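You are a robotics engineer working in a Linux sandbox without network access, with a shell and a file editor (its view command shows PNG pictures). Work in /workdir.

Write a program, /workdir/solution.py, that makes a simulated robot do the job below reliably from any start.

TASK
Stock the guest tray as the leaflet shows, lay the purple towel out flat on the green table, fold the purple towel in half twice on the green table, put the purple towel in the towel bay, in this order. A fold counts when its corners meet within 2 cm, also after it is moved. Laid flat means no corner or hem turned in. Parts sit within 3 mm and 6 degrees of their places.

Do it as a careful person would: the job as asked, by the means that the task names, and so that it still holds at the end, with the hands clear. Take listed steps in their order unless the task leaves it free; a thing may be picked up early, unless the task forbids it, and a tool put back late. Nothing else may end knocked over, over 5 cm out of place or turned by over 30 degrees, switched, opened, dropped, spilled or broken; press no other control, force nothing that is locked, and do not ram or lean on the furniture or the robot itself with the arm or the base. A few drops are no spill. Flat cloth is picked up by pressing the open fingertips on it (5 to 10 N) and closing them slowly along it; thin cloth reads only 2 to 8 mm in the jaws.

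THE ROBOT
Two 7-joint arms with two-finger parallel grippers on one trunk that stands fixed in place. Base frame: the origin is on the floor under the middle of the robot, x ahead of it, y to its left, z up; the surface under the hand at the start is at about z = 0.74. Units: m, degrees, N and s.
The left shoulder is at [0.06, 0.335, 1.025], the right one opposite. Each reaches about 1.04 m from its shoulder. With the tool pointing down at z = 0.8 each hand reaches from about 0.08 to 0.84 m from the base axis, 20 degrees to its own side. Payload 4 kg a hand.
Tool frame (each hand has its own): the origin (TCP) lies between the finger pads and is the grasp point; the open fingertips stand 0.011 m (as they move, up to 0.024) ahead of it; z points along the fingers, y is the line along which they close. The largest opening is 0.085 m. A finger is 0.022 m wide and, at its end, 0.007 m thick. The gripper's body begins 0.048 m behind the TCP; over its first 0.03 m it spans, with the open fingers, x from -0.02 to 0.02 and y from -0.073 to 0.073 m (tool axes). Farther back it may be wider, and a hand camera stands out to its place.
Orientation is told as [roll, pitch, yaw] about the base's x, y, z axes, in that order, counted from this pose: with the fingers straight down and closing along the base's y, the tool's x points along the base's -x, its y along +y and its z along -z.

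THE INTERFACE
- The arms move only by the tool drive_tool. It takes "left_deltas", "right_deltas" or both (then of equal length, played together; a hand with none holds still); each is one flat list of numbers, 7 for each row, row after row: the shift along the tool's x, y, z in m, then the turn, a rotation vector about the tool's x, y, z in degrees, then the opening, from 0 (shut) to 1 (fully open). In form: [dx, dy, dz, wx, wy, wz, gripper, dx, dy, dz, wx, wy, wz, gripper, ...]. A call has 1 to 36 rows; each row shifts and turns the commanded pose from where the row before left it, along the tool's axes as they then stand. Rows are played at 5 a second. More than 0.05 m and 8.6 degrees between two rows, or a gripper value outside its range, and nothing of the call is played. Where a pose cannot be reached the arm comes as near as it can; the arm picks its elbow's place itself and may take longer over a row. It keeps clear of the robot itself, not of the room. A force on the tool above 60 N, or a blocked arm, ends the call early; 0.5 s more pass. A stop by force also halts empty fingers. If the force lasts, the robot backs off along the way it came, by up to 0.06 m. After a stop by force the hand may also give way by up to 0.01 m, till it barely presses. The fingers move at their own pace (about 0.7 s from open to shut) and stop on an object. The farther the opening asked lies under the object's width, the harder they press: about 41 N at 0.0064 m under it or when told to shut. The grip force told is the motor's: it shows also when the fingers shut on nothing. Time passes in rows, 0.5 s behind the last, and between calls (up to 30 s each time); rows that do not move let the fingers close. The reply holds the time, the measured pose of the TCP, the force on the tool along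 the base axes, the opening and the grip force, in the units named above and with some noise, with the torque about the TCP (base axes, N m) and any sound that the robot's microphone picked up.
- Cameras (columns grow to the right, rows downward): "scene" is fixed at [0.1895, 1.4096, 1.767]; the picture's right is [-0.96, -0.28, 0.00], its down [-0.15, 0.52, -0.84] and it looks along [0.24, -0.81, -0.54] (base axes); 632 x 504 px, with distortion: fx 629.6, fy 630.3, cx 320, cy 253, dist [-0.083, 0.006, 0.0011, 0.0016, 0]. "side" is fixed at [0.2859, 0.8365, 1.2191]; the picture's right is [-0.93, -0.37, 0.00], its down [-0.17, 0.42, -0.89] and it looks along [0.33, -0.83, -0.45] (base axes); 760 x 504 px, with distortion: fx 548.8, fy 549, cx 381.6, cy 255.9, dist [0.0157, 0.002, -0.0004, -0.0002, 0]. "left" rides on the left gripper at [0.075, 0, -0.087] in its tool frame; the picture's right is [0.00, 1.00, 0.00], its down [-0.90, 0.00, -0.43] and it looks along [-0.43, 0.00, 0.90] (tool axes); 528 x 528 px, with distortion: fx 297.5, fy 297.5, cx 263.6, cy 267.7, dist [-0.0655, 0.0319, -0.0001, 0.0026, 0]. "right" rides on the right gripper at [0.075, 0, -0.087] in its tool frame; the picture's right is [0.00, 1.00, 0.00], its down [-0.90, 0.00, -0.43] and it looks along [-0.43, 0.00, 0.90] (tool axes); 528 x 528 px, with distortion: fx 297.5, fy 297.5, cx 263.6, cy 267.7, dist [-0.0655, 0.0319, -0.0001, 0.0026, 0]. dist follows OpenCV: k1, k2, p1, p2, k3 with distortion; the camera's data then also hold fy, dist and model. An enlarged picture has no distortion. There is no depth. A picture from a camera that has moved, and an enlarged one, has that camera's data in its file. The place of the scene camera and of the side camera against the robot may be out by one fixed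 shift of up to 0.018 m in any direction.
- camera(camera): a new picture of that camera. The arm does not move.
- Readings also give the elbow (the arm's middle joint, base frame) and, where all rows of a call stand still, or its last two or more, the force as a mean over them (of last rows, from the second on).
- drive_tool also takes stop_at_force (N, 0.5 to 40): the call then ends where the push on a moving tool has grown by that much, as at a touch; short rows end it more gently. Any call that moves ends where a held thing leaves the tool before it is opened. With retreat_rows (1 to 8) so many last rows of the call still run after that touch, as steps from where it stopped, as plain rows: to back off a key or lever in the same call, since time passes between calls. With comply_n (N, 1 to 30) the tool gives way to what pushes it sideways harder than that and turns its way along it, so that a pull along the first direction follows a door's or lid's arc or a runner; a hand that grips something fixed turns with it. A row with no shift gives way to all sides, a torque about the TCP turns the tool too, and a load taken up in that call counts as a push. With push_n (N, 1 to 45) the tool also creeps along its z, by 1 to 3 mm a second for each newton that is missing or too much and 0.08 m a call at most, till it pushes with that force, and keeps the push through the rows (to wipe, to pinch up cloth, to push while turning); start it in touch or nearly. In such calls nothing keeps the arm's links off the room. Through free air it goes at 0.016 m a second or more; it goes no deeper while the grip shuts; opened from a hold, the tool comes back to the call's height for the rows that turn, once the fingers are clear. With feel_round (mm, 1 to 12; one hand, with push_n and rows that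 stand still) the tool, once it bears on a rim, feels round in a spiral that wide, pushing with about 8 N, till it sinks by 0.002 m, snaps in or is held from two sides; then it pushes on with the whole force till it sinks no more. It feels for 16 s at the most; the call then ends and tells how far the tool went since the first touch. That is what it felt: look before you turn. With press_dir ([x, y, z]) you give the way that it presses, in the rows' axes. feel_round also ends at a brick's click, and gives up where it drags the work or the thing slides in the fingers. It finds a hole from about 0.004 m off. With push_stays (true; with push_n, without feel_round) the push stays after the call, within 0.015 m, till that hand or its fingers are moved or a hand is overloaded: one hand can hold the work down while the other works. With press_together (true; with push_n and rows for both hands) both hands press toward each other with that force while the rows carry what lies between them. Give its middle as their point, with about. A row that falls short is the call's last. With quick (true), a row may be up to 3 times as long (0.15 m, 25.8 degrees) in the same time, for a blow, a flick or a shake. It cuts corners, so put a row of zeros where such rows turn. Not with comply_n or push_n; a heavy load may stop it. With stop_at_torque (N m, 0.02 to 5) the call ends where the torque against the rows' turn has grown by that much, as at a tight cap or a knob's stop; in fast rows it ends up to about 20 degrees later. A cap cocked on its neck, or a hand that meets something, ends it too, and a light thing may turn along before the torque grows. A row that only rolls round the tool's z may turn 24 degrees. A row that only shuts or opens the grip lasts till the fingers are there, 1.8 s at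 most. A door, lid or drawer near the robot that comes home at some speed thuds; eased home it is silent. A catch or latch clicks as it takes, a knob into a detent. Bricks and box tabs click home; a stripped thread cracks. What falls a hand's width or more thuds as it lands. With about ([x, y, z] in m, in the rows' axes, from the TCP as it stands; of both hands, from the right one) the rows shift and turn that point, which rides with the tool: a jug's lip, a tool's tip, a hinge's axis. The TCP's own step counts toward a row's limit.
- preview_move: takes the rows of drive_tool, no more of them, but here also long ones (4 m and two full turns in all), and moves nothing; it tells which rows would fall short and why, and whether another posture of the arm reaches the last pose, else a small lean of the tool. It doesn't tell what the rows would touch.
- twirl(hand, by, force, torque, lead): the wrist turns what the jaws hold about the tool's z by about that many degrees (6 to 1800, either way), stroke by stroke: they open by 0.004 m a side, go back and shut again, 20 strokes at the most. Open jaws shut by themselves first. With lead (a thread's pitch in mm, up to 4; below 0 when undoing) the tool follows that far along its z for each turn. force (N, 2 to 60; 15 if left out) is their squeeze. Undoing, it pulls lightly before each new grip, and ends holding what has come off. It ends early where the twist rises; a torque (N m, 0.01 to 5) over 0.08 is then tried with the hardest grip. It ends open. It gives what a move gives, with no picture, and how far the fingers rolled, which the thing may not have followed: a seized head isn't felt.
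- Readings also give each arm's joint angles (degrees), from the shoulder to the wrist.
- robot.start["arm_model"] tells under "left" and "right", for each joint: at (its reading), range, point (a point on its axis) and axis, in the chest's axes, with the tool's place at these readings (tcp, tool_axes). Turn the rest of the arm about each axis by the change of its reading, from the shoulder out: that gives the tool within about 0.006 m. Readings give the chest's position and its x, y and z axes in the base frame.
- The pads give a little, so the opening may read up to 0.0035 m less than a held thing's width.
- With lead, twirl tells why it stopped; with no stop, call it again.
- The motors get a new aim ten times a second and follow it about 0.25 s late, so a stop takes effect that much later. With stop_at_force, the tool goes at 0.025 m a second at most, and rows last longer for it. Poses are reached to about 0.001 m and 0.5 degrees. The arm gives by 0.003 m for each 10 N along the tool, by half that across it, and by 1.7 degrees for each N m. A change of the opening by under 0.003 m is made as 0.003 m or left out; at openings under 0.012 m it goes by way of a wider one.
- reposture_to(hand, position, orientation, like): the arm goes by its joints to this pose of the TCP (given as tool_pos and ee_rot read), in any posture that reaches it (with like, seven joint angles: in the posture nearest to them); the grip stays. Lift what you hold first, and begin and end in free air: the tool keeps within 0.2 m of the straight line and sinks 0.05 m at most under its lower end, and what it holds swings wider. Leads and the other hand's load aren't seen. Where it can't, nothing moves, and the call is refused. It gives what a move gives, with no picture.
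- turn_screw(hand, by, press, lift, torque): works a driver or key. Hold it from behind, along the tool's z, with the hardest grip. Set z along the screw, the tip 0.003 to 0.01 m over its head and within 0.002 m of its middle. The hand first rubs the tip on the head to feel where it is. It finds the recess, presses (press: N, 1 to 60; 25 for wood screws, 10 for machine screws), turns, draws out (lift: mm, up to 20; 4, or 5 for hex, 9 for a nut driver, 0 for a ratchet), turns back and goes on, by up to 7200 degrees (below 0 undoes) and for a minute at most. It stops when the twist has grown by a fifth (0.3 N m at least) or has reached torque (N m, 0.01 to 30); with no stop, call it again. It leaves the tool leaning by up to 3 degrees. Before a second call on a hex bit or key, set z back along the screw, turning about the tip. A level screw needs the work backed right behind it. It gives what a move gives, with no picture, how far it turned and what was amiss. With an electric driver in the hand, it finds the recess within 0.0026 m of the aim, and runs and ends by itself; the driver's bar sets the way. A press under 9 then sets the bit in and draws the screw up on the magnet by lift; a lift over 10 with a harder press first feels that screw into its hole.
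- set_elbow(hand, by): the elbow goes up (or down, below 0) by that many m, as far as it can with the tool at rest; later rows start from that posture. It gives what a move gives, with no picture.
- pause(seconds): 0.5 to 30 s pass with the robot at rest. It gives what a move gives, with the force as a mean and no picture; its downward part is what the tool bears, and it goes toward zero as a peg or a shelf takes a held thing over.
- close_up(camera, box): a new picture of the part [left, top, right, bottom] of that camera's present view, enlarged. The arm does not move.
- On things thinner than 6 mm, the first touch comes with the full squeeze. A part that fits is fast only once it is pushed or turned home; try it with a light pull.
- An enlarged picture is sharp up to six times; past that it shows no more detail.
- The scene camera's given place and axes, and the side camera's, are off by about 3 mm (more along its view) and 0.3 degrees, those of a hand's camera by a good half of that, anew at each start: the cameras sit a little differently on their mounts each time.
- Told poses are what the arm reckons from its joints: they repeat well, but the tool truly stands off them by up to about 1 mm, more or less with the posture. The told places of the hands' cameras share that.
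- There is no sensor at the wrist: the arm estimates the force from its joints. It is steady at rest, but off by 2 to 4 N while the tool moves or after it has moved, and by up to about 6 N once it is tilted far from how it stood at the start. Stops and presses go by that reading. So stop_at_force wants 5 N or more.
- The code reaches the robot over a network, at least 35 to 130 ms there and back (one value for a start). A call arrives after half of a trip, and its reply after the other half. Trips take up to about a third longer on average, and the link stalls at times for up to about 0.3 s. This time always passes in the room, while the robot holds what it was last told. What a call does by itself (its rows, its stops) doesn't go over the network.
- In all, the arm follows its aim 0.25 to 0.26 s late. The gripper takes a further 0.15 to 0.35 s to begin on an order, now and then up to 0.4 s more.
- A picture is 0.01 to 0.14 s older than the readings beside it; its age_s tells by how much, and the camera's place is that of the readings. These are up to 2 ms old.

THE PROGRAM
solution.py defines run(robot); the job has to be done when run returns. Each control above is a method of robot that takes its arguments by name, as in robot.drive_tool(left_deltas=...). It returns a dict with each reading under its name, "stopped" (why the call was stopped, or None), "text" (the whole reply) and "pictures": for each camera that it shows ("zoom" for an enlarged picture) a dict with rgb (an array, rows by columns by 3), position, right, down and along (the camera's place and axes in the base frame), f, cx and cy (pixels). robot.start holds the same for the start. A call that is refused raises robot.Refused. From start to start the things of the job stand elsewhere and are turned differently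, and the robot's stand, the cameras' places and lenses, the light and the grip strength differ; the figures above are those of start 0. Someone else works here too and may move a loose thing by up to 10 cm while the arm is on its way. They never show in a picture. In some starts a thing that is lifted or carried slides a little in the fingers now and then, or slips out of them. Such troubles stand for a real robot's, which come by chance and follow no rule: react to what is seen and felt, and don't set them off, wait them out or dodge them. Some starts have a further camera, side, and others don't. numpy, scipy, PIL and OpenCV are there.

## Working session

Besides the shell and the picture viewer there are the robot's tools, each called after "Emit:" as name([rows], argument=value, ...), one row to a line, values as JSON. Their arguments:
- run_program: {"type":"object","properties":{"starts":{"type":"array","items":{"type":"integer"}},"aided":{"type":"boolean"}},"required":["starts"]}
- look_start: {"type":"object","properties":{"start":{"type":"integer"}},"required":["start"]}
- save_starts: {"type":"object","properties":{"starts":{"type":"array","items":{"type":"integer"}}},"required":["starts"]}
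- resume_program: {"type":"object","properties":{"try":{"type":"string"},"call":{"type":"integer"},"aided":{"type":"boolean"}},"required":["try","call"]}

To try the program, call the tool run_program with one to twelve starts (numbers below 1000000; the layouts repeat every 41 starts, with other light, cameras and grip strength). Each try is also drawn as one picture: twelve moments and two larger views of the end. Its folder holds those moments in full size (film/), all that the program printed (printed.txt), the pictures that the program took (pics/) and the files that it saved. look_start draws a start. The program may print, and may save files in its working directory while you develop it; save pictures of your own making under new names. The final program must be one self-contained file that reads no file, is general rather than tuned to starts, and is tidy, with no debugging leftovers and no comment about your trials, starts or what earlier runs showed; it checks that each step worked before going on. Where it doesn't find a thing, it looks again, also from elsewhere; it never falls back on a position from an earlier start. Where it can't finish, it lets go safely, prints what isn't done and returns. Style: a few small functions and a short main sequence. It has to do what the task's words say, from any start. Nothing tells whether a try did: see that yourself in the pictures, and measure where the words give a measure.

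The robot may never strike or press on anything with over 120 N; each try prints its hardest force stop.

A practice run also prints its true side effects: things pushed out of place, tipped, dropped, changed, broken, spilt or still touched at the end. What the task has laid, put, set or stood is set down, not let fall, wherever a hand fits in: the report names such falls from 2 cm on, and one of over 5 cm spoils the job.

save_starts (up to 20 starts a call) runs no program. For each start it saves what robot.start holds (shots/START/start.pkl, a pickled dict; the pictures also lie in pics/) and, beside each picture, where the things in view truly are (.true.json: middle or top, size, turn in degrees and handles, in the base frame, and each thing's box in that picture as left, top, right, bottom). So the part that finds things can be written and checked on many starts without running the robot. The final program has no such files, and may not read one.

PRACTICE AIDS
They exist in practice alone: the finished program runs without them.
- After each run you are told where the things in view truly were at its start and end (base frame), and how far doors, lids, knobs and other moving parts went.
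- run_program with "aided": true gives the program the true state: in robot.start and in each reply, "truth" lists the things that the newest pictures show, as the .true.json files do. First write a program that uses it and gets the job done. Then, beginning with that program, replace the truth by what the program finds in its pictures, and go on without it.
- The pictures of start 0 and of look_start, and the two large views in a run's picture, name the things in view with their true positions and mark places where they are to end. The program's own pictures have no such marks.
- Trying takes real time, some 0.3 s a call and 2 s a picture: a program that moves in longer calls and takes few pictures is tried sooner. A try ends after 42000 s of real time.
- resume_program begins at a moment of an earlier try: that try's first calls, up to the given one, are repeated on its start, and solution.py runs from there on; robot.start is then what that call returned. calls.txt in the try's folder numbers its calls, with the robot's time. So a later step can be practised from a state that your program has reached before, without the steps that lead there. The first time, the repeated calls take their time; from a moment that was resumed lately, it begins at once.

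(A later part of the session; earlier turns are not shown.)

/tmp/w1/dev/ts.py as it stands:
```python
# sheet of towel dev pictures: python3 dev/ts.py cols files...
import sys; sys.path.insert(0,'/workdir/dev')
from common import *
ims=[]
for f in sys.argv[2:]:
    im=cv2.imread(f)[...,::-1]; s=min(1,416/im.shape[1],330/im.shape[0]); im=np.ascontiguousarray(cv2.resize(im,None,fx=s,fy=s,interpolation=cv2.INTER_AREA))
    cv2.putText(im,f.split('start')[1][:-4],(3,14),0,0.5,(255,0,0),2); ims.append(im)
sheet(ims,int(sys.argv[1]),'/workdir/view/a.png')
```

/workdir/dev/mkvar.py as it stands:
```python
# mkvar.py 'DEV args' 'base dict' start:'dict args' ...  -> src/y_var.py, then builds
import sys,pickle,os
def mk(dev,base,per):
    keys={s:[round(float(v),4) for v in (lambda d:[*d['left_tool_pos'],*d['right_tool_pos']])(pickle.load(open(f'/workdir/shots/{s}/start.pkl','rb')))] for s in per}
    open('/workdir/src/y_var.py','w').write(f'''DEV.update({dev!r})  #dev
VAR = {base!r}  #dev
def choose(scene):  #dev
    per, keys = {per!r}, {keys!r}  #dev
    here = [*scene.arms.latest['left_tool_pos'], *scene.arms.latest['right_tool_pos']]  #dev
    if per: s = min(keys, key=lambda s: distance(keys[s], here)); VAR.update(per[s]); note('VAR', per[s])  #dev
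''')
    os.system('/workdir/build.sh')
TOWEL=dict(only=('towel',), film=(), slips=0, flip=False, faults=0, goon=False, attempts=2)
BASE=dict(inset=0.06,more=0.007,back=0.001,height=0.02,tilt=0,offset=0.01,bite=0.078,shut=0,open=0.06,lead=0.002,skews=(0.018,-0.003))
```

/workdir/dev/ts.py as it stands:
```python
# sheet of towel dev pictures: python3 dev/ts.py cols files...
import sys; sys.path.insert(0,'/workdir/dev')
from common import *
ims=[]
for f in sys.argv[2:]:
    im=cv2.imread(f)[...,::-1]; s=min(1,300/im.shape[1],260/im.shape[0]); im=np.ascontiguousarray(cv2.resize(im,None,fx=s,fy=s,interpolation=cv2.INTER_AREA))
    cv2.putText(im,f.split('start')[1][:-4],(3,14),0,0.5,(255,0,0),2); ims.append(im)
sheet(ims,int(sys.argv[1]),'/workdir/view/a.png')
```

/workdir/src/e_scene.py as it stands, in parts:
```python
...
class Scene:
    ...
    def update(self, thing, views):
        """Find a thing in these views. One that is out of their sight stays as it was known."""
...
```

```bash
cd /workdir/dev && cat > /tmp/e.py <<'E'
from mkvar import *
BASE.update(inset=0.06,more=0.008,back=0.0035,skews=(0.015,-0.002))
mk(dict(TOWEL, own=('pinched','turned','in')), BASE, {
 1: dict(tilt=-25,height=0.025),
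 6: dict(tilt=-25,height=0.025,open=0.082),
 9: dict(height=0.012,open=0.082),
 12: dict(tilt=-25,height=0.018,open=0.07),
 14: dict(bite=0.06),
 19: dict(bite=0.06,tilt=-25,height=0.025),
 21: dict(bite=0.066,height=0.012,open=0.07)})
E
PYTHONPATH=. python3 /tmp/e.py; cat tx.py; cat sh.sh; cat ../src/y_dev.py | head -150
```

```text
# towel experiments, one line a try. Offsets in mm (toward near edge, toward open end) from corner C
import sys,re,glob,numpy as np
def events(d):
    T=open(d+'/log.txt').read(); L=T.split('\n'); ev=[]
    for a,b in zip(L,L[1:]):
        m=re.search(r'\[(\d+) .*TOWEL (\w+)',a)
        if m and 'true' in b: ev.append((m.group(2),np.array(eval(re.search(r'true (\[\[.*\]\])',b).group(1)),float),a,int(m.group(1))))
    return T,ev
def rel(q,o,ref=None): return (q[:,:2]-(q[2,:2] if ref is None else ref))@np.array([[o[1],-o[0]],o]).T
def worst(q):
    D=np.linalg.norm(q[:,None]-q[None],axis=-1); return max(D[0,1],D[2,3],D[0,3],D[1,2]),D.max()
s=lambda q,k=(0,1,3):' '.join('%3d,%3d'%tuple(np.round(q[i])) for i in k)
def one(d):
    T,ev=events(d); r=dict(name=d.split('/')[-1].replace('_start','_'),var=(re.findall(r'VAR (.*)',T) or [''])[0].replace("'",'').replace(': ','=').replace('0.0','.0'),draws=sum(e[0]=='laid' for e in ev),trouble=len(re.findall('Trouble:',T)))
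    m=re.findall(r'AIM (\[\[.*\]\]) (\w)\w* (\S+)',T); t=[i for i,e in enumerate(ev) if e[0]=='turned']
    if m and len(t)>1:
        p=np.array(eval(m[-1][0]),float)[:,:2]; o=(p[1]-p[0])/np.linalg.norm(p[1]-p[0]); i=t[-1]; c0=ev[i-2][1]
        r.update(hand=m[-1][1]+m[-1][2],strip=np.vstack([rel(c0,o,c0[1,:2])[:1],rel(c0,o)[3:]]),w=re.findall(r"', ([0-9.]+)",ev[i-1][2])[0])
        mid=(p[2]+p[3]+o*45)/2; r['aim']=rel(np.array([c0[1,:2]-2*o*((c0[1,:2]-mid)@o)+(p[3]-p[2])-o*((p[3]-p[2])@o)]),o,c0[2,:2])[0]
        r['fold']=rel(ev[i+1][1],o); r['z']=ev[i+1][1][:,2]-740
    m=re.findall(r'outward \[(.*)\]',T); st=[e for e in ev if e[0]=='stowed']
    if m and st: r['bay']=rel(st[-1][1],np.array(list(map(float,m[-1].split())))[:2]); r['zb']=st[-1][1][:,2]-745
    return r
def load(runs): return [one(d) for run in runs for d in sorted(glob.glob(f'/workdir/runs/{run}_start*'))]
if __name__=='__main__':
    for r in load(sys.argv[1:]):
        print(r['name'].ljust(7),'d%d T%d'%(r['draws'],r['trouble']),end=' ')
        if 'fold' in r: print(r['hand'].ljust(3),'AB,DC',s(r['strip'],(0,1)),'| aim',s([r['aim']],(0,)),'| ABD',s(r['fold']),'zB%3d'%r['z'][1],'[%2d %2d]'%worst(r['fold']),end=' ')
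        if 'bay' in r: print('| bay',s(r['bay']),'zB%3d'%r['zb'][1],'[%2d %2d]'%worst(r['bay']),end=' ')
        print(r['var'])
#!/bin/bash
cd /workdir; for d in runs/$1_start*; do for k in turned look pinched _in stowed; do ls $d/t*$k.jpg 2>/dev/null | tail -1 | grep . || ls $d/t*look.jpg | head -1; done; done > /tmp/l.txt; python3 dev/ts.py 5 $(cat /tmp/l.txt)
import time, pickle, traceback  #dev
DEV = {'n': 0, 't0': time.time(), 'scene': None, 'last': {}}  #dev
def show(T):  #dev
    return '%s yaw %.1f tilt %.1f' % (np.round(T[:3, 3] * 1000, 1), heading(T[:3, 0]), angle_between(T[:3, 2], Z))  #dev
def note(*a):  #dev
    s = DEV['scene']  #dev
    if s: print('[%d %.0f %.0f]' % (DEV['n'], s.arms.latest['clock'], time.time() - DEV['t0']), *a, file=open('log.txt', 'a'), flush=True)  #dev
def watch(scene):  #dev
    DEV['rng'] = np.random.default_rng(int(abs(sum(scene.arms.latest['left_tool_pos'])) * 1e4)); DEV['scene'] = scene; call = scene.arms.call  #dev
    choose(scene)  #dev
    def spy(control, **k):  #dev
        DEV['n'] += 1; r = call(control, **k)  #dev
        if control == 'camera': DEV['shot'] = r['pictures'][k['camera']]  #dev
        for t in r.get('truth') or []:  #dev
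            if 'centre' in t:  #dev
                old = DEV['last'].setdefault(t['name'], []); held = [h.load.name for h in scene.arms.hands if h.load]  #dev
                if old and min(distance(o, t['centre']) for o in old) > 0.01 and not held and DEV['n'] > 3 and 'towel' not in t['name']: note('TRUTH moved', t['name'], t['centre'], t.get('yaw'), t.get('tilt'))  #dev
                old.append(t['centre'])  #dev
                if 'lid' in t['name'] and t.get('tilt', 0) > 100: DEV['flipped'] = True  #dev
        DEV['truth'] = r.get('truth') or DEV.get('truth'); DEV['all'] = (DEV.get('all', []) + [(DEV['n'], r.get('truth'))] * (control == 'camera'))[-6:]  #dev
        return r  #dev
    scene.arms.call = spy  #dev
def truly(scene, part, frame):  #dev
    m = place(frame, part.shape.middle); ts = [t for t in DEV.get('truth') or [] if 'centre' in t and 'size' in t and abs(t['size'][0] - part.shape.size[0]) < 0.0016 and abs(t['size'][2] - part.shape.size[2]) < 0.002]  #dev
    if not ts: return ''  #dev
    t = min(ts, key=lambda t: distance(m, t['centre'])); return 'TRUE err %s yaw %s tilt %s z %s' % (np.round((m - t['centre']) * 1000, 1), t['yaw'], t['tilt'], t['centre'][2])  #dev
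def keep(view, name, items):  #dev
    s = DEV['scene']  #dev
    pickle.dump(dict(truth=DEV.get('truth'), widths={h.name: h.reading('width') for h in s.arms.hands}, rgb=np.uint8(np.clip(view.rgb * 200, 0, 255)), position=view.position, matrix=view.matrix, free=np.packbits(view.free), items=[([k for k, v in globals().items() if v is a][0], b) for a, b in items], held={h.name: h.held for h in s.arms.hands}, tools={h.name: h.measured() for h in s.arms.hands}), open('v%03d_%s.pkl' % (DEV['n'], name.replace(' ', '')), 'wb'))  #dev
def rel(F, E, axes):  #dev
    return '%s r%s' % (np.round((F[:3, 3] - E[:3, 3]) @ axes * 1000, 1), np.round(rotvec(F[:3, :3] @ E[:3, :3].T) @ axes, 1))  #dev
def dump(scene):  #dev
    pickle.dump(dict(all=DEV.get('all'), latest={k: v for k, v in scene.arms.latest.items() if k != 'pictures'}, things=[(t.name, t.frame, t.lost, getattr(t, 'seated', None)) for t in [scene.tray, scene.board, scene.leaflet, *scene.parts]], holders=[t.frame for t in scene.holders], maps=[np.packbits(m > 0) for m in (scene.table, scene.bare, scene.towel)], mounts={h.name: m for h, m in scene.mounts.items()}, balances={h.name: m for h, m in scene.balances.items()}), open('s%03d.pkl' % DEV['n'], 'wb'))  #dev
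def tnote(tag, what=None, views=None):  #dev
    s = DEV['scene']  #dev
    if not s: return  #dev
    if DEV['film'] and not views and (DEV['film'] is True or tag in DEV['film']):  #dev
        p = s.arms.robot.start['pictures']; cam = 'side' if 'side' in p else 'scene'; p = p[cam]  #dev
        low = min(s.arms.hands, key=lambda h: h.aim[2, 3]).aim[:3, 3]; c = np.array([p['right'], p['down'], p['along']]) @ (low - (0, 0, 0.04) - p['position'])  #dev
        u, v, h = p['f'] * c[0] / c[2] + p['cx'], p['f'] * c[1] / c[2] + p['cy'], p['f'] * 0.15 / c[2]; H, W = p['rgb'].shape[:2]  #dev
        with suppress(Trouble): cv2.imwrite('t%03d_%s.jpg' % (DEV['n'], tag.replace(' ', '')), cv2.resize(s.arms.call('close_up', camera=cam, box=[int(max(0, u - 1.3 * h)), int(max(0, v - h)), int(min(W, u + 1.3 * h)), int(min(H, v + h))])['pictures']['zoom']['rgb'][..., 2::-1], (416, 320), interpolation=cv2.INTER_AREA))  #dev
    if not views and tag in DEV.get('own', ()):  #dev
        h = min(s.arms.hands, key=lambda h: h.aim[2, 3]); cv2.imwrite('t%03d_%s.jpg' % (DEV['n'], tag.replace(' ', '')), s.arms.call('camera', camera=h.name)['pictures'][h.name]['rgb'][:440, :, 2::-1])  #dev
    t = [t for t in DEV.get('truth') or [] if t['name'] == 'purple towel' and 'own_corners' in t]  #dev
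    note('TOWEL', tag, *([np.int32(np.round(what.corners[:, :2] * 1000)).tolist(), np.int32(what.lengths * 1000), round(what.area, 4)] if views else [what or '']))  #dev
    if t: note('   true', np.int32(np.round(np.array(t[0]['own_corners']) * 1000)).tolist(), t[0]['lies_open'], t[0]['top_z'])  #dev
    if views: pickle.dump(dict(true=t and t[0]['own_corners'], towel=GRID[s.towel].mean(0), views=[(np.uint8(np.clip(v.rgb * 200, 0, 255)), v.position, v.matrix, np.packbits(v.free)) for v in views]), open('w%03d.pkl' % DEV['n'], 'wb'))  #dev
    if views:  #dev
        c = what.middle; g = c + np.arange(0.2, -0.2, -0.001)[:, None, None] * X + np.arange(0.2, -0.2, -0.001)[:, None] * Y + 0.01 * Z  #dev
        im = np.uint8(np.clip(overhead(views, [v.rgb * v.free[..., None] for v in views], g[..., None, :].repeat(1, 2)[:, :, 0]) if 0 else sum(sample(v.rgb * v.free[..., None], v.project(g)) for v in views) / np.maximum(sum(v.sees(g) * 1.0 for v in views), 1)[..., None], 0, 1) * 255).copy()  #dev
        px = lambda q: (int(200 - (q[1] - c[1]) * 1000), int(200 - (q[0] - c[0]) * 1000))  #dev
        for q in what.corners: cv2.circle(im, px(q), 3, (255, 255, 0), 1)  #dev
        for q in (t[0]['own_corners'] if t else []): cv2.circle(im, px(q), 2, (255, 0, 0), -1)  #dev
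        cv2.imwrite('t%03d_%s.jpg' % (DEV['n'], tag), im[..., ::-1])  #dev
def fault(part):  #dev
    if part.shape in (DISH, LID) and DEV['rng'].random() < DEV['faults'] and not DEV.get(part.name): DEV[part.name] = 1; note('INJECT fault', part.name); return True  #dev
def inject(arms, options):  #dev
    for hand in arms.hands:  #dev
        if DEV.get('fresh') and isinstance(hand.load, Part) and hand.rows:  #dev
            DEV['fresh'] = False; k = int(DEV['rng'].integers(5, 15)); n = DEV.setdefault('slips ' + hand.load.name, [0])  #dev
            if DEV.get('flip') and hand.load.shape is LID and n[0] < 4 and not DEV.get('flipped') and len(hand.rows) > k + 1 and DEV['rng'].random() < 0.7:  #dev
                n[0] += 1; k = int(DEV['rng'].integers(4, len(hand.rows) - 1)); g = hand.rows[k][6]; rows = hand.rows[:k] + [[0, 0, -0.02, 0, 0, 0, g]] * 2 + [[0, 0, 0, 0, 8.5, 0, g]] * 9 + [[0, 0, 0, 0, 0, 0, 0.9]] * 4 + [[0, 0, 0, 0, -8.5, 0, 0.9]] * 9; hand.opening = 0.9 * JAWS  #dev
                for i in range(0, len(rows), 36): arms.call('drive_tool', **{hand.name + '_deltas': [float(v) for r in rows[i:i + 36] for v in r]})  #dev
                hand.resume(); note('INJECT flip', hand.name, 'row', k, show(hand.aim @ hand.held)); raise Trouble('injected slip')  #dev
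            if DEV['rng'].random() < DEV['slips'] and len(hand.rows) > k + 1 and n[0] < 2:  #dev
                n[0] += 1; rows = hand.rows[:k] + [r[:6] + [min(1, r[6] + 0.15)] for r in hand.rows[k:k + 2]]; hand.opening = rows[-1][6] * JAWS  #dev
                arms.call('drive_tool', **{hand.name + '_deltas': [float(v) for r in rows for v in r]}); hand.resume()  #dev
                note('INJECT slip', hand.load.name, 'row', k, show(hand.aim @ hand.held)); raise Trouble('injected slip')  #dev
def mm(a): return np.int32(np.round(np.array(a) * 1000)).tolist()  #devTraceback (most recent call last):
  File "<string>", line 1, in <module>
    import solution
  File "/workdir/solution.py", line 14, in <module>
    import cv2
ModuleNotFoundError: No module named 'cv2'
```

Emit:
run_program(starts=[1,6,9,12,14,19,21], aided=true)

```text
start 1: the program ran to its end; ended at 160 s after 81 calls; force stops 0; side effects: none; picture: runs/047_start1/film.png
truly, at the start (base frame, m): guest tray middle [0.641, -0.495, 0.753], turned 103.0 degrees; green rinsing cup middle [0.298, 0.28, 0.781], turned -123.0 degrees; green cup lid middle [0.416, 0.291, 0.761], turned -88.0 degrees; shampoo bottle middle [0.59, 0.182, 0.79], turned -88.0 degrees; body wash bottle middle [0.52, 0.179, 0.79], turned -88.0 degrees; white soap dish middle [0.368, 0.175, 0.756], turned 95.0 degrees; yellow soap bar middle [0.44, 0.192, 0.759], turned -88.0 degrees; toothbrush box middle [0.591, 0.317, 0.827], turned -88.0 degrees; toothbrush box middle [0.593, 0.257, 0.827], turned -88.0 degrees; purple towel middle [0.511, -0.099, 0.754], its own corners [[0.647, 0.015, 0.743], [0.403, 0.078, 0.744], [0.388, -0.213, 0.743], [0.583, -0.277, 0.758]], 63% lying open; green table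 top [0.67, -0.1, 0.74], turned -90.0 degrees; towel bay top [0.709, -0.48, 0.745], turned 103.0 degrees; grey parts board middle [0.473, 0.238, 0.753], turned -88.0 degrees
truly, at the end (base frame, m): guest tray middle [0.641, -0.495, 0.753], turned 103.0 degrees; green rinsing cup middle [0.298, 0.28, 0.781], turned -123.0 degrees; green cup lid middle [0.416, 0.291, 0.761], turned -88.0 degrees; shampoo bottle middle [0.59, 0.182, 0.79], turned -88.0 degrees; body wash bottle middle [0.52, 0.179, 0.79], turned -88.0 degrees; white soap dish middle [0.368, 0.175, 0.756], turned 95.0 degrees; yellow soap bar middle [0.44, 0.192, 0.759], turned -88.0 degrees; toothbrush box middle [0.591, 0.317, 0.827], turned -88.0 degrees; toothbrush box middle [0.593, 0.257, 0.827], turned -88.0 degrees; purple towel middle [0.71, -0.479, 0.758], its own corners [[0.646, -0.566, 0.753], [0.648, -0.563, 0.765], [0.642, -0.563, 0.748], [0.645, -0.55, 0.753]], 27% lying open; green table top [0.67, -0.1, 0.74], turned -90.0 degrees; towel bay top [0.709, -0.48, 0.745], turned 103.0 degrees; grey parts board middle [0.473, 0.238, 0.753], turned -88.0 degrees

start 6: the program ran to its end; ended at 157 s after 81 calls; force stops 0; side effects: none; picture: runs/047_start6/film.png
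truly, at the start (base frame, m): guest tray middle [0.564, -0.446, 0.753], turned -89.0 degrees; green rinsing cup middle [0.519, 0.276, 0.784], turned -92.0 degrees; green cup lid middle [0.429, 0.279, 0.761], turned -92.0 degrees; shampoo bottle middle [0.595, 0.158, 0.79], turned -92.0 degrees; body wash bottle middle [0.525, 0.161, 0.79], turned -92.0 degrees; white soap dish middle [0.325, 0.218, 0.755], turned 37.0 degrees; yellow soap bar middle [0.445, 0.179, 0.759], turned -92.0 degrees; toothbrush box middle [0.605, 0.293, 0.827], turned -92.0 degrees; toothbrush box middle [0.603, 0.233, 0.827], turned -92.0 degrees; purple towel middle [0.503, -0.072, 0.754], its own corners [[0.658, 0.013, 0.743], [0.428, 0.121, 0.746], [0.36, -0.159, 0.743], [0.538, -0.26, 0.758]], 63% lying open; green table top [0.67, -0.1, 0.74], turned -90.0 degrees; towel bay top [0.494, -0.447, 0.745], turned -89.0 degrees; grey parts board middle [0.482, 0.222, 0.753], turned -92.0 degrees; leaflet middle [0.818, -0.088, 0.873], turned -87.0 degrees
truly, at the end (base frame, m): guest tray middle [0.564, -0.446, 0.753], turned -89.0 degrees; green rinsing cup middle [0.519, 0.276, 0.784], turned -92.0 degrees; green cup lid middle [0.429, 0.279, 0.761], turned -92.0 degrees; shampoo bottle middle [0.595, 0.158, 0.79], turned -92.0 degrees; body wash bottle middle [0.525, 0.161, 0.79], turned -92.0 degrees; white soap dish middle [0.325, 0.218, 0.755], turned 37.0 degrees; yellow soap bar middle [0.445, 0.179, 0.759], turned -92.0 degrees; toothbrush box middle [0.605, 0.293, 0.827], turned -92.0 degrees; toothbrush box middle [0.603, 0.233, 0.827], turned -92.0 degrees; purple towel middle [0.495, -0.45, 0.757], its own corners [[0.418, -0.524, 0.758], [0.416, -0.517, 0.766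], [0.411, -0.513, 0.748], [0.414, -0.522, 0.752]], 27% lying open; green table top [0.67, -0.1, 0.74], turned -90.0 degrees; towel bay top [0.494, -0.447, 0.745], turned -89.0 degrees; grey parts board middle [0.482, 0.222, 0.753], turned -92.0 degrees
truly, parts that move: brown carton back bottom flap turns from 90 (shut) to 0 (open) degrees: 0 at the start, 0 to 0 on the way, 0 at the end; brown carton front bottom flap turns from 90 (shut) to 0 (open) degrees: 0 at the start, 0 to 0 on the way, 0 at the end; brown carton left bottom flap turns from 90 (shut) to 0 (open) degrees: 0 at the start, 0 to 0 on the way, 0 at the end

start 9: the program ran to its end; ended at 177 s after 81 calls; force stops 0; side effects: none; picture: runs/047_start9/film.png
truly, at the start (base frame, m): guest tray middle [0.661, -0.553, 0.753], turned -48.0 degrees; green rinsing cup middle [0.602, 0.295, 0.784], turned -87.0 degrees; green cup lid middle [0.425, 0.294, 0.761], turned 144.0 degrees; shampoo bottle middle [0.688, 0.185, 0.79], turned -87.0 degrees; body wash bottle middle [0.619, 0.181, 0.79], turned -87.0 degrees; white soap dish middle [0.412, 0.185, 0.755], turned 143.0 degrees; yellow soap bar middle [0.538, 0.191, 0.759], turned -87.0 degrees; toothbrush box middle [0.685, 0.32, 0.827], turned -87.0 degrees; toothbrush box middle [0.689, 0.26, 0.827], turned -87.0 degrees; purple towel middle [0.599, -0.118, 0.754], its own corners [[0.756, -0.037, 0.743], [0.533, 0.079, 0.744], [0.454, -0.202, 0.743], [0.629, -0.307, 0.758]], 63% lying open; green table top [0.77, -0.1, 0.74], turned -90.0 degrees; towel bay top [0.609, -0.6, 0.745], turned -48.0 degrees; grey parts board middle [0.57, 0.238, 0.753], turned -87.0 degrees
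truly, at the end (base frame, m): guest tray middle [0.661, -0.553, 0.753], turned -48.0 degrees; green rinsing cup middle [0.602, 0.295, 0.784], turned -87.0 degrees; green cup lid middle [0.425, 0.294, 0.761], turned 144.0 degrees; shampoo bottle middle [0.688, 0.185, 0.79], turned -87.0 degrees; body wash bottle middle [0.619, 0.181, 0.79], turned -87.0 degrees; white soap dish middle [0.412, 0.185, 0.755], turned 143.0 degrees; yellow soap bar middle [0.538, 0.191, 0.759], turned -87.0 degrees; toothbrush box middle [0.685, 0.32, 0.827], turned -87.0 degrees; toothbrush box middle [0.689, 0.26, 0.827], turned -87.0 degrees; purple towel middle [0.613, -0.599, 0.758], its own corners [[0.499, -0.596, 0.758], [0.507, -0.605, 0.766], [0.507, -0.595, 0.748], [0.509, -0.595, 0.754]], 26% lying open; green table top [0.77, -0.1, 0.74], turned -90.0 degrees; towel bay top [0.609, -0.6, 0.745], turned -48.0 degrees; grey parts board middle [0.57, 0.238, 0.753], turned -87.0 degrees
truly, parts that move: brown carton back bottom flap turns from 90 (shut) to 0 (open) degrees: 0 at the start, 0 to 0 on the way, 0 at the end; brown carton right bottom flap turns from 90 (shut) to 0 (open) degrees: -0 at the start, -0 to -0 on the way, -0 at the end; brown carton front bottom flap turns from 90 (shut) to 0 (open) degrees: 0 at the start, 0 to 0 on the way, 0 at the end; brown carton left bottom flap turns from 90 (shut) to 0 (open) degrees: 0 at the start, 0 to 0 on the way, 0 at the end

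start 12: the program ran to its end; ended at 160 s after 81 calls; force stops 0; side effects: none; picture: runs/047_start12/film.png
truly, at the start (base frame, m): guest tray middle [0.674, -0.57, 0.753], turned -46.0 degrees; green rinsing cup middle [0.428, 0.313, 0.784], turned 43.0 degrees; green cup lid middle [0.508, 0.303, 0.761], turned -99.0 degrees; shampoo bottle middle [0.658, 0.163, 0.79], turned -99.0 degrees; body wash bottle middle [0.589, 0.174, 0.79], turned -99.0 degrees; white soap dish middle [0.433, 0.214, 0.756], turned -99.0 degrees; yellow soap bar middle [0.513, 0.201, 0.759], turned -99.0 degrees; toothbrush box middle [0.684, 0.295, 0.827], turned -99.0 degrees; toothbrush box middle [0.675, 0.236, 0.827], turned -99.0 degrees; purple towel middle [0.6, -0.078, 0.754], its own corners [[0.735, 0.035, 0.743], [0.492, 0.099, 0.744], [0.477, -0.192, 0.743], [0.671, -0.256, 0.758]], 62% lying open; green table top [0.77, -0.1, 0.74], turned -90.0 degrees; towel bay top [0.624, -0.619, 0.745], turned -46.0 degrees; grey parts board middle [0.554, 0.24, 0.753], turned -99.0 degrees
truly, at the end (base frame, m): guest tray middle [0.674, -0.57, 0.753], turned -46.0 degrees; green rinsing cup middle [0.428, 0.313, 0.784], turned 43.0 degrees; green cup lid middle [0.508, 0.303, 0.761], turned -99.0 degrees; shampoo bottle middle [0.658, 0.163, 0.79], turned -99.0 degrees; body wash bottle middle [0.589, 0.174, 0.79], turned -99.0 degrees; white soap dish middle [0.433, 0.214, 0.756], turned -99.0 degrees; yellow soap bar middle [0.513, 0.201, 0.759], turned -99.0 degrees; toothbrush box middle [0.684, 0.295, 0.827], turned -99.0 degrees; toothbrush box middle [0.675, 0.236, 0.827], turned -99.0 degrees; purple towel middle [0.628, -0.617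, 0.758], its own corners [[0.517, -0.618, 0.753], [0.524, -0.615, 0.765], [0.527, -0.609, 0.748], [0.528, -0.599, 0.753]], 26% lying open; green table top [0.77, -0.1, 0.74], turned -90.0 degrees; towel bay top [0.624, -0.619, 0.745], turned -46.0 degrees; grey parts board middle [0.554, 0.24, 0.753], turned -99.0 degrees
truly, parts that move: brown carton back bottom flap turns from 90 (shut) to 0 (open) degrees: 0 at the start, 0 to 0 on the way, 0 at the end; brown carton front bottom flap turns from 90 (shut) to 0 (open) degrees: 0 at the start, 0 to 0 on the way, 0 at the end; brown carton left bottom flap turns from 90 (shut) to 0 (open) degrees: 0 at the start, 0 to 0 on the way, 0 at the end

start 14: the program ran to its end; ended at 149 s after 74 calls; force stops 0; side effects: none; picture: runs/047_start14/film.png
truly, at the start (base frame, m): guest tray middle [0.658, -0.42, 0.753], turned -7.0 degrees; green rinsing cup middle [0.596, 0.429, 0.784], turned -94.0 degrees; green cup lid middle [0.506, 0.435, 0.761], turned -94.0 degrees; shampoo bottle middle [0.423, 0.468, 0.79], turned -126.0 degrees; body wash bottle middle [0.597, 0.313, 0.79], turned -94.0 degrees; white soap dish middle [0.412, 0.344, 0.756], turned -172.0 degrees; yellow soap bar middle [0.518, 0.334, 0.759], turned -94.0 degrees; toothbrush box middle [0.682, 0.442, 0.827], turned -94.0 degrees; toothbrush box middle [0.677, 0.382, 0.827], turned -94.0 degrees; purple towel middle [0.626, 0.077, 0.754], its own corners [[0.759, 0.194, 0.743], [0.515, 0.253, 0.744], [0.505, -0.039, 0.743], [0.7, -0.099, 0.758]], 63% lying open; green table top [0.77, 0.05, 0.74], turned -90.0 degrees; towel bay top [0.649, -0.489, 0.745], turned -7.0 degrees; grey parts board middle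 [0.557, 0.376, 0.753], turned -94.0 degrees
truly, at the end (base frame, m): guest tray middle [0.658, -0.42, 0.753], turned -7.0 degrees; green rinsing cup middle [0.596, 0.429, 0.784], turned -94.0 degrees; green cup lid middle [0.506, 0.435, 0.761], turned -94.0 degrees; shampoo bottle middle [0.423, 0.468, 0.79], turned -126.0 degrees; body wash bottle middle [0.597, 0.313, 0.79], turned -94.0 degrees; white soap dish middle [0.412, 0.344, 0.756], turned -172.0 degrees; yellow soap bar middle [0.518, 0.334, 0.759], turned -94.0 degrees; toothbrush box middle [0.682, 0.442, 0.827], turned -94.0 degrees; toothbrush box middle [0.677, 0.382, 0.827], turned -94.0 degrees; purple towel middle [0.651, -0.487, 0.758], its own corners [[0.565, -0.557, 0.752], [0.566, -0.554, 0.764], [0.563, -0.536, 0.748], [0.566, -0.547, 0.751]], 28% lying open; green table top [0.77, 0.05, 0.74], turned -90.0 degrees; towel bay top [0.649, -0.489, 0.745], turned -7.0 degrees; grey parts board middle [0.557, 0.376, 0.753], turned -94.0 degrees
truly, parts that move: brown carton front bottom flap turns from 90 (shut) to 0 (open) degrees: 0 at the start, 0 to 0 on the way, 0 at the end; brown carton back bottom flap turns from 90 (shut) to 0 (open) degrees: 0 at the start, 0 to 0 on the way, 0 at the end; brown carton left bottom flap turns from 90 (shut) to 0 (open) degrees: 0 at the start, 0 to 0 on the way, 0 at the end

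start 19: the program ran to its end; ended at 210 s after 101 calls; force stops 0; side effects: none; picture: runs/047_start19/film.png
truly, at the start (base frame, m): guest tray middle [0.534, -0.403, 0.753], turned -90.0 degrees; green rinsing cup middle [0.569, 0.312, 0.784], turned -100.0 degrees; green cup lid middle [0.48, 0.328, 0.761], turned -100.0 degrees; shampoo bottle middle [0.39, 0.343, 0.79], turned 48.0 degrees; body wash bottle middle [0.559, 0.197, 0.79], turned -100.0 degrees; white soap dish middle [0.357, 0.247, 0.754], turned -65.0 degrees; yellow soap bar middle [0.483, 0.226, 0.759], turned -100.0 degrees; toothbrush box middle [0.656, 0.318, 0.827], turned -100.0 degrees; toothbrush box middle [0.646, 0.259, 0.827], turned -100.0 degrees; purple towel middle [0.532, -0.053, 0.754], its own corners [[0.672, 0.054, 0.743], [0.433, 0.129, 0.744], [0.404, -0.162, 0.743], [0.595, -0.235, 0.758]], 63% lying open; green table top [0.72, -0.05, 0.74], turned -90.0 degrees; towel bay top [0.464, -0.403, 0.745], turned -90.0 degrees; grey parts board middle [0.525, 0.264, 0.753], turned -100.0 degrees; leaflet middle [0.865, -0.122, 0.873], turned -84.0 degrees
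truly, at the end (base frame, m): guest tray middle [0.534, -0.403, 0.753], turned -90.0 degrees; green rinsing cup middle [0.569, 0.312, 0.784], turned -100.0 degrees; green cup lid middle [0.48, 0.328, 0.761], turned -100.0 degrees; shampoo bottle middle [0.39, 0.343, 0.79], turned 48.0 degrees; body wash bottle middle [0.559, 0.197, 0.79], turned -100.0 degrees; white soap dish middle [0.357, 0.247, 0.754], turned -65.0 degrees; yellow soap bar middle [0.483, 0.226, 0.759], turned -100.0 degrees; toothbrush box middle [0.656, 0.318, 0.827], turned -100.0 degrees; toothbrush box middle [0.646, 0.259, 0.827], turned -100.0 degrees; purple towel middle [0.463, -0.406, 0.759], its own corners [[0.381, -0.481, 0.748], [0.386, -0.479, 0.76], [0.378, -0.463, 0.748], [0.378, -0.446, 0.757]], 27% lying open; green table top [0.72, -0.05, 0.74], turned -90.0 degrees; towel bay top [0.464, -0.403, 0.745], turned -90.0 degrees; grey parts board middle [0.525, 0.264, 0.753], turned -100.0 degrees
truly, parts that move: brown carton back bottom flap turns from 90 (shut) to 0 (open) degrees: 0 at the start, 0 to 0 on the way, 0 at the end; brown carton front bottom flap turns from 90 (shut) to 0 (open) degrees: 0 at the start, 0 to 0 on the way, 0 at the end

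start 21: the program ran to its end; ended at 135 s after 74 calls; force stops 0; side effects: none; picture: runs/047_start21/film.png
truly, at the start (base frame, m): guest tray middle [0.656, -0.427, 0.753], turned -40.0 degrees; green rinsing cup middle [0.609, 0.399, 0.784], turned -94.0 degrees; green cup lid middle [0.519, 0.405, 0.761], turned -94.0 degrees; shampoo bottle middle [0.441, 0.27, 0.79], turned 14.0 degrees; body wash bottle middle [0.454, 0.411, 0.79], turned 168.0 degrees; white soap dish middle [0.404, 0.348, 0.754], turned 180.0 degrees; yellow soap bar middle [0.533, 0.304, 0.759], turned -94.0 degrees; toothbrush box middle [0.695, 0.414, 0.827], turned -94.0 degrees; toothbrush box middle [0.692, 0.354, 0.827], turned -94.0 degrees; purple towel middle [0.626, 0.025, 0.754], its own corners [[0.754, 0.147, 0.743], [0.508, 0.196, 0.744], [0.51, -0.095, 0.743], [0.707, -0.148, 0.758]], 63% lying open; green table top [0.77, 0.0, 0.74], turned -90.0 degrees; towel bay top [0.611, -0.48, 0.745], turned -40.0 degrees; grey parts board middle [0.571, 0.346, 0.753], turned -94.0 degrees
truly, at the end (base frame, m): guest tray middle [0.653, -0.429, 0.753], turned -40.0 degrees; green rinsing cup middle [0.609, 0.399, 0.784], turned -94.0 degrees; green cup lid middle [0.519, 0.405, 0.761], turned -94.0 degrees; shampoo bottle middle [0.441, 0.27, 0.79], turned 14.0 degrees; body wash bottle middle [0.454, 0.411, 0.79], turned 168.0 degrees; white soap dish middle [0.404, 0.348, 0.754], turned 180.0 degrees; yellow soap bar middle [0.533, 0.304, 0.759], turned -94.0 degrees; toothbrush box middle [0.695, 0.414, 0.827], turned -94.0 degrees; toothbrush box middle [0.692, 0.354, 0.827], turned -94.0 degrees; purple towel middle [0.609, -0.483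, 0.76], its own corners [[0.513, -0.522, 0.756], [0.51, -0.514, 0.766], [0.503, -0.5, 0.748], [0.497, -0.493, 0.756]], 26% lying open; green table top [0.77, 0.0, 0.74], turned -90.0 degrees; towel bay top [0.608, -0.483, 0.745], turned -40.0 degrees; grey parts board middle [0.571, 0.346, 0.753], turned -94.0 degrees
truly, parts that move: brown carton front bottom flap turns from 90 (shut) to 0 (open) degrees: 0 at the start, 0 to 0 on the way, 0 at the end
```

```bash
cd /workdir && python3 dev/tx.py 047 && dev/sh.sh 047
```

```text
047_1   d2 T0 l1  AB,DC   0, 10  -5, -7 | aim  -2,  6 | ABD   3,  4  -5,  1  -2, -7 zB 25 [12 12] | bay  -3,  4  -6,  1  -6,-12 zB 20 [16 16] {tilt=-25, height=.025}
047_12  d2 T0 r1  AB,DC  -3,  8   5, -5 | aim  -2,  5 | ABD   7,  9   2, -5   8, -4 zB 23 [14 14] | bay   1, 13  -2,  6   6, -8 zB 20 [21 21] {tilt=-25, height=.018, open=.07}
047_14  d1 T0 l1  AB,DC  -3, 11  -6, -2 | aim  -6, 16 | ABD  -3, 18  -5, 13  -2, -1 zB 20 [19 19] | bay  -4, 21  -5, 17  -4, 11 zB 19 [18 21] {bite=.06}
047_19  d4 T0 r1  AB,DC  13, 19   4,-10 | aim -10, 26 | ABD   4, 20  -5, 19   5, -9 zB 19 [28 29] | bay  -3, 18  -8, 16   0,-17 zB 15 [35 35] {bite=.06, tilt=-25, height=.025}
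047_21  d1 T0 l1  AB,DC -18,  6   0, -2 | aim -15, 20 | ABD -25, 19 -16, 10   0, -1 zB 23 [31 31] | bay -22, 10 -14,  6   9, -1 zB 21 [33 33] {bite=.066, height=.012, open=.07}
047_6   d2 T0 l1  AB,DC  -1,  7   0, -6 | aim  -2,  3 | ABD   1,  5  -3, -3   2, -5 zB 20 [10 10] | bay  -7, 11  -5,  4  -3,  9 zB 21 [ 9 13] {tilt=-25, height=.025, open=.082}
047_9   d2 T0 r1  AB,DC  13, 19  -5,-11 | aim  -5,  5 | ABD   7,  4  -5,  3  -1,-12 zB 24 [17 17] | bay   5,  7  -7,  7  -1, -1 zB 21 [12 12] {height=.012, open=.082}
```

View /workdir/view/a.png

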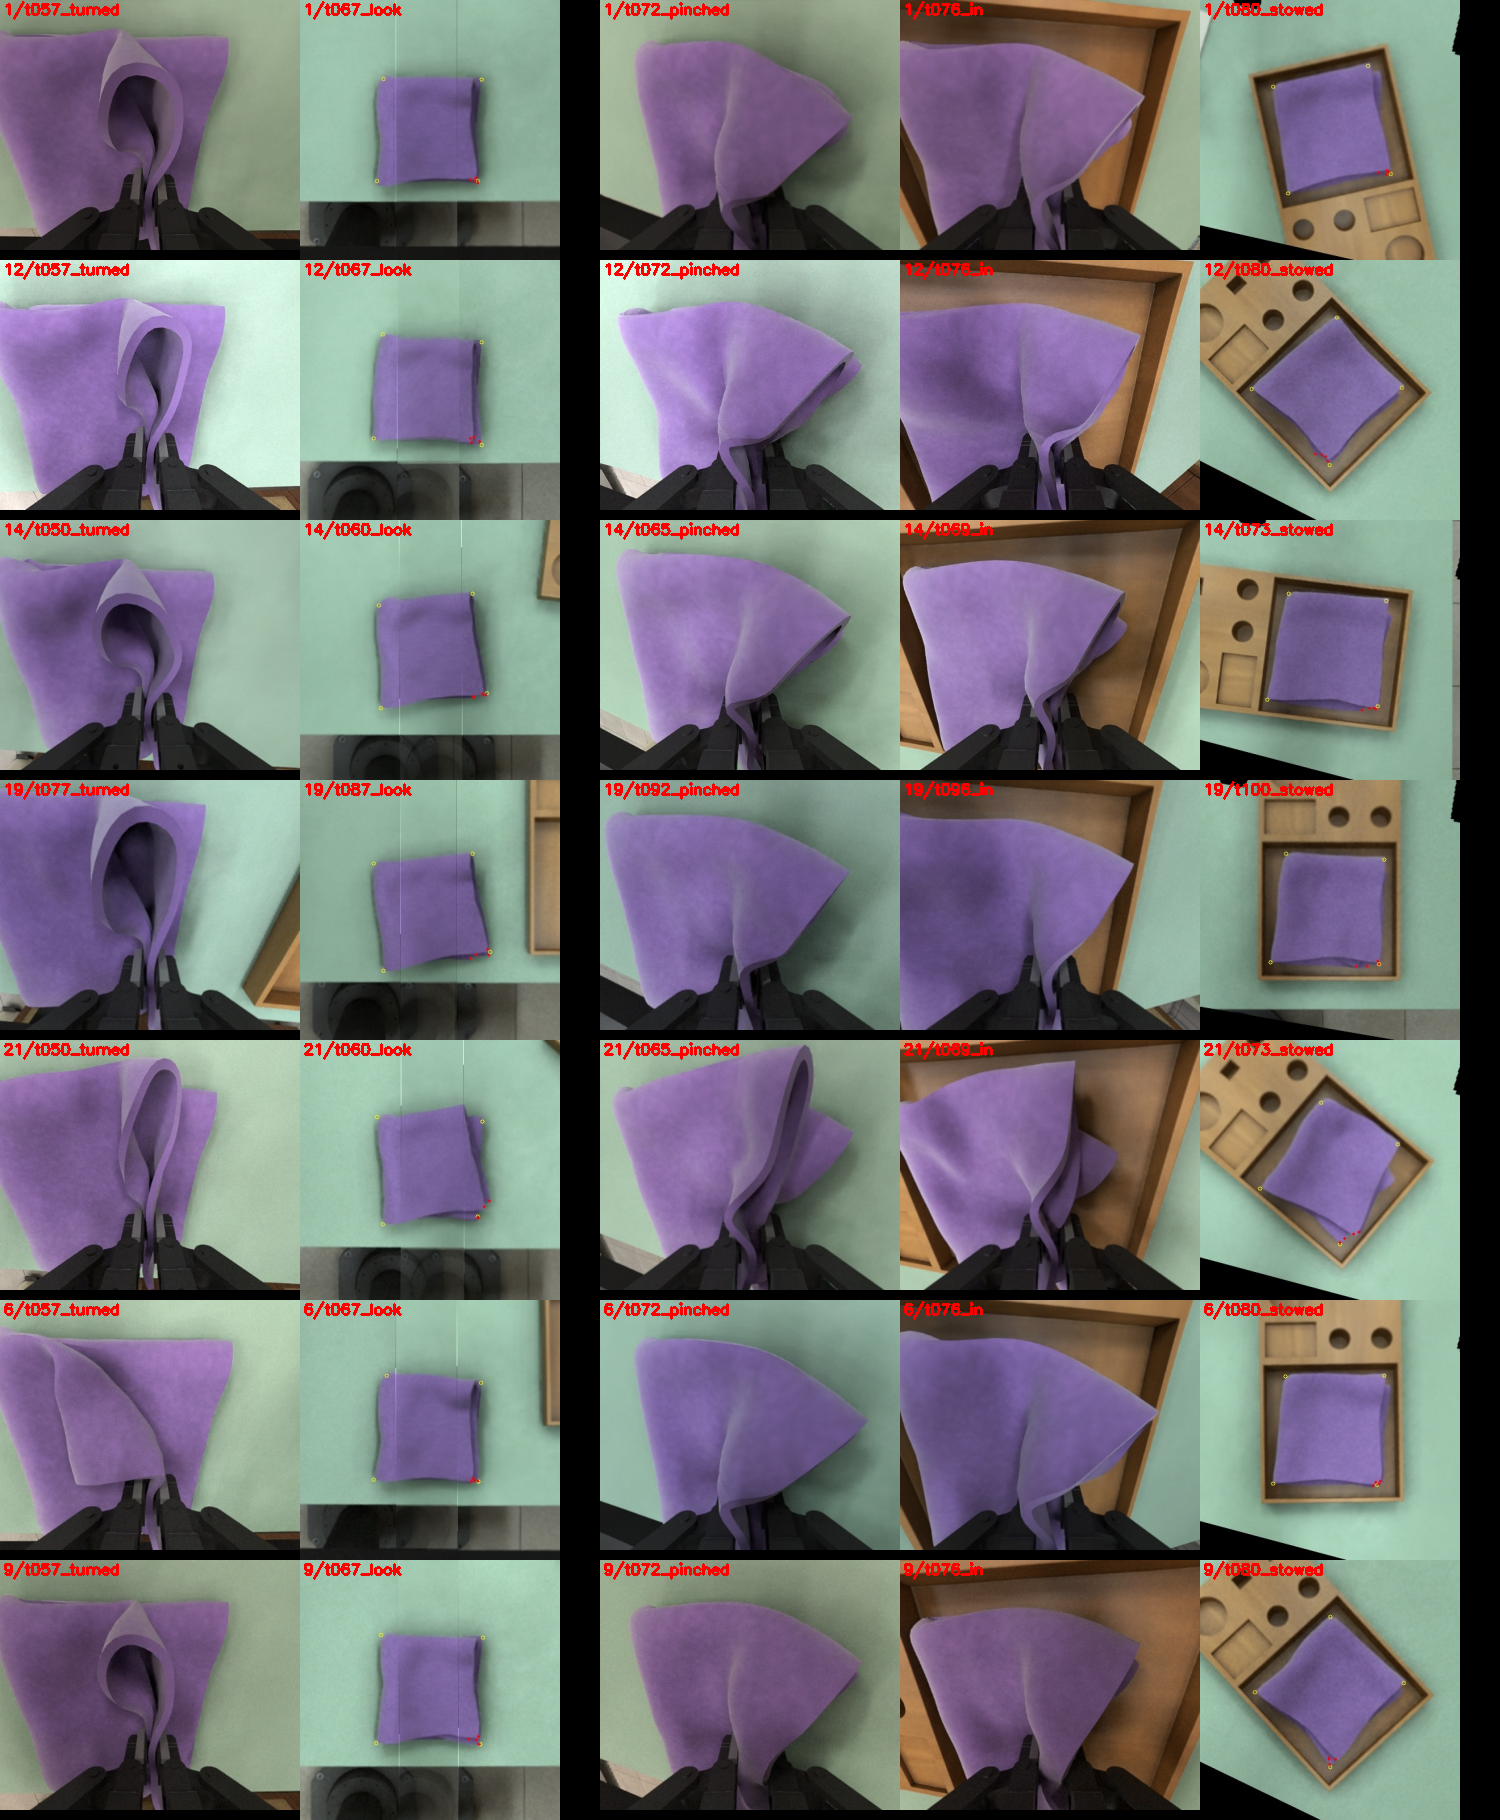

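```bash
cd /workdir && for s in 14 19 21 9; do echo == $s; grep -E "TOWEL (look|turned|let|laid)|true|AIM|flat spot" runs/047_start$s/log.txt | cut -c1-170 | tail -24 | head -18; done
```

```text
== 14
[29 67 244] TOWEL look [[713, 204], [399, 171], [424, -138], [736, -106]] [316 309 314 310] 0.0945
[29 67 244]    true [[712, 205, 743], [398, 170, 743], [423, -133, 743], [734, -104, 743]] 0.97 0.755
[34 76 293]    true [[671, 203, 747], [400, 174, 743], [423, -133, 743], [692, -106, 751]] 0.9 0.767
[36 80 343] TOWEL turned 
[36 80 343]    true [[443, 162, 761], [400, 175, 743], [422, -133, 743], [467, -131, 761]] 0.5 0.779
[37 84 368] TOWEL let go 
[37 84 368]    true [[404, 165, 765], [400, 176, 744], [423, -135, 743], [429, -133, 764]] 0.51 0.765
[43 87 383] TOWEL look [[554, 183], [397, 175], [424, -136], [576, -130]] [157 311 151 313] 0.0479
[43 87 383]    true [[404, 165, 765], [400, 176, 744], [423, -135, 743], [429, -133, 764]] 0.51 0.765
[43 87 383] AIM [[399, 171, 740], [424, -138, 740], [458, 177, 740], [484, -97, 740]] left 1
[49 99 457]    true [[411, 145, 781], [429, 164, 750], [423, -135, 743], [429, -133, 763]] 0.47 0.781
[51 103 515] TOWEL turned 
[51 103 515]    true [[424, -117, 802], [434, -77, 781], [422, -136, 743], [425, -134, 756]] 0.25 0.813
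[52 107 543] TOWEL let go 
[52 107 543]    true [[426, -153, 749], [428, -148, 760], [422, -135, 743], [424, -134, 749]] 0.26 0.784
[60 115 568] TOWEL look [[565, 11], [407, 8], [429, -155], [583, -133]] [157 164 154 145] 0.0236
[60 115 568]    true [[426, -153, 749], [428, -148, 760], [422, -135, 743], [424, -134, 749]] 0.26 0.784
[66 126 653]    true [[439, -130, 752], [432, -125, 787], [434, -121, 751], [432, -120, 758]] 0.22 0.798
== 19
[56 128 809] TOWEL look [[629, 138], [317, 98], [353, -214], [669, -178]] [314 314 318 318] 0.0971
[56 128 809]    true [[629, 137, 743], [318, 96, 743], [354, -214, 743], [669, -177, 744]] 1.0 0.748
[61 136 847]    true [[589, 127, 743], [318, 96, 743], [357, -217, 743], [625, -175, 748]] 0.92 0.764
[63 140 879] TOWEL turned 
[63 140 879]    true [[362, 85, 758], [317, 96, 743], [357, -217, 743], [395, -201, 764]] 0.49 0.78
[64 144 899] TOWEL let go 
[64 144 899]    true [[307, 75, 749], [317, 96, 743], [357, -217, 743], [352, -208, 758]] 0.51 0.765
[70 148 910] TOWEL look [[464, 108], [306, 68], [347, -211], [508, -210]] [163 281 161 321] 0.048
[70 148 910]    true [[307, 75, 749], [317, 96, 743], [357, -217, 743], [352, -208, 758]] 0.51 0.765
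[70 148 910] AIM [[306, 68, 740], [347, -211, 740], [362, 99, 740], [408, -187, 740]] right 1
[76 159 962]    true [[313, 67, 767], [338, 80, 744], [357, -217, 743], [352, -208, 758]] 0.48 0.776
[78 164 997] TOWEL turned 
[78 164 997]    true [[350, -206, 800], [370, -167, 775], [356, -218, 743], [351, -210, 756]] 0.24 0.815
[79 168 1016] TOWEL let go 
[79 168 1016]    true [[355, -238, 744], [364, -236, 759], [356, -218, 743], [350, -210, 750]] 0.27 0.782
[87 178 1038] TOWEL look [[496, -60], [331, -76], [360, -240], [511, -212]] [165 166 153 152] 0.0245
[87 178 1038]    true [[355, -238, 744], [364, -236, 759], [356, -218, 743], [350, -210, 750]] 0.27 0.782
[93 189 1093]    true [[366, -213, 755], [360, -201, 791], [366, -202, 760], [352, -196, 762]] 0.22 0.793
== 21
[29 53 213] TOWEL look [[711, 192], [393, 181], [413, -125], [726, -117]] [317 306 313 309] 0.0939
[29 53 213]    true [[708, 191, 743], [393, 180, 743], [414, -122, 743], [727, -117, 743]] 0.98 0.757
[34 61 257]    true [[666, 189, 745], [395, 183, 743], [414, -123, 743], [683, -119, 750]] 0.9 0.766
[36 65 297] TOWEL turned 
[36 65 297]    true [[440, 169, 756], [397, 185, 743], [414, -123, 743], [456, -122, 765]] 0.49 0.781
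[37 69 327] TOWEL let go 
[37 69 327]    true [[421, 187, 757], [403, 192, 743], [412, -123, 743], [412, -121, 764]] 0.51 0.764
[43 73 344] TOWEL look [[559, 184], [405, 191], [406, -123], [564, -133]] [154 313 158 317] 0.0475
[43 73 344]    true [[421, 187, 757], [403, 192, 743], [412, -123, 743], [412, -121, 764]] 0.51 0.764
[43 73 344] AIM [[393, 181, 740], [413, -125, 740], [453, 191, 740], [475, -90, 740]] left 1
[49 85 400]    true [[421, 150, 782], [425, 173, 743], [412, -123, 743], [412, -121, 764]] 0.47 0.782
[51 89 453] TOWEL turned 
[51 89 453]    true [[438, -95, 808], [438, -65, 768], [411, -124, 743], [410, -123, 760]] 0.25 0.808
[52 93 488] TOWEL let go 
[52 93 488]    true [[436, -141, 750], [427, -133, 763], [410, -124, 743], [410, -123, 759]] 0.26 0.778
[60 100 517] TOWEL look [[565, 32], [400, 23], [412, -123], [558, -130]] [165 146 146 162] 0.0246
[60 100 517]    true [[436, -141, 750], [427, -133, 763], [410, -124, 743], [410, -123, 759]] 0.26 0.778
[66 111 580]    true [[442, -93, 759], [436, -75, 815], [422, -101, 752], [417, -102, 769]] 0.23 0.815
== 9
[36 92 441] TOWEL look [[723, 88], [407, 87], [405, -228], [724, -233]] [316 315 319 321] 0.0972
[36 92 441]    true [[722, 87, 743], [407, 84, 743], [405, -228, 743], [722, -232, 743]] 1.0 0.749
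[41 100 507]    true [[681, 84, 748], [407, 84, 743], [406, -230, 743], [679, -219, 747]] 0.93 0.762
[43 104 544] TOWEL turned 
[43 104 544]    true [[451, 69, 764], [407, 84, 743], [406, -230, 743], [448, -216, 762]] 0.5 0.779
[44 108 570] TOWEL let go 
[44 108 570]    true [[396, 67, 743], [409, 86, 743], [405, -230, 743], [410, -219, 761]] 0.52 0.763
[50 112 585] TOWEL look [[556, 78], [398, 65], [406, -226], [563, -244]] [158 291 157 322] 0.0485
[50 112 585]    true [[396, 67, 743], [409, 86, 743], [405, -230, 743], [410, -219, 761]] 0.52 0.763
[50 112 586] AIM [[407, 87, 740], [405, -228, 740], [467, 82, 740], [468, -187, 740]] right 1
[56 123 653]    true [[396, 52, 769], [432, 74, 746], [405, -230, 743], [410, -219, 761]] 0.49 0.776
[58 127 699] TOWEL turned 
[58 127 699]    true [[396, -200, 801], [421, -159, 777], [405, -231, 743], [409, -219, 759]] 0.26 0.814
[59 131 725] TOWEL let go 
[59 131 725]    true [[398, -235, 750], [410, -234, 764], [405, -231, 743], [406, -219, 749]] 0.26 0.779
[67 141 752] TOWEL look [[566, -84], [400, -76], [398, -237], [562, -240]] [166 160 163 156] 0.0235
[67 141 752]    true [[398, -235, 750], [410, -234, 764], [405, -231, 743], [406, -219, 749]] 0.26 0.779
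[73 153 819]    true [[410, -193, 761], [415, -187, 783], [420, -187, 750], [415, -182, 769]] 0.2 0.803
```

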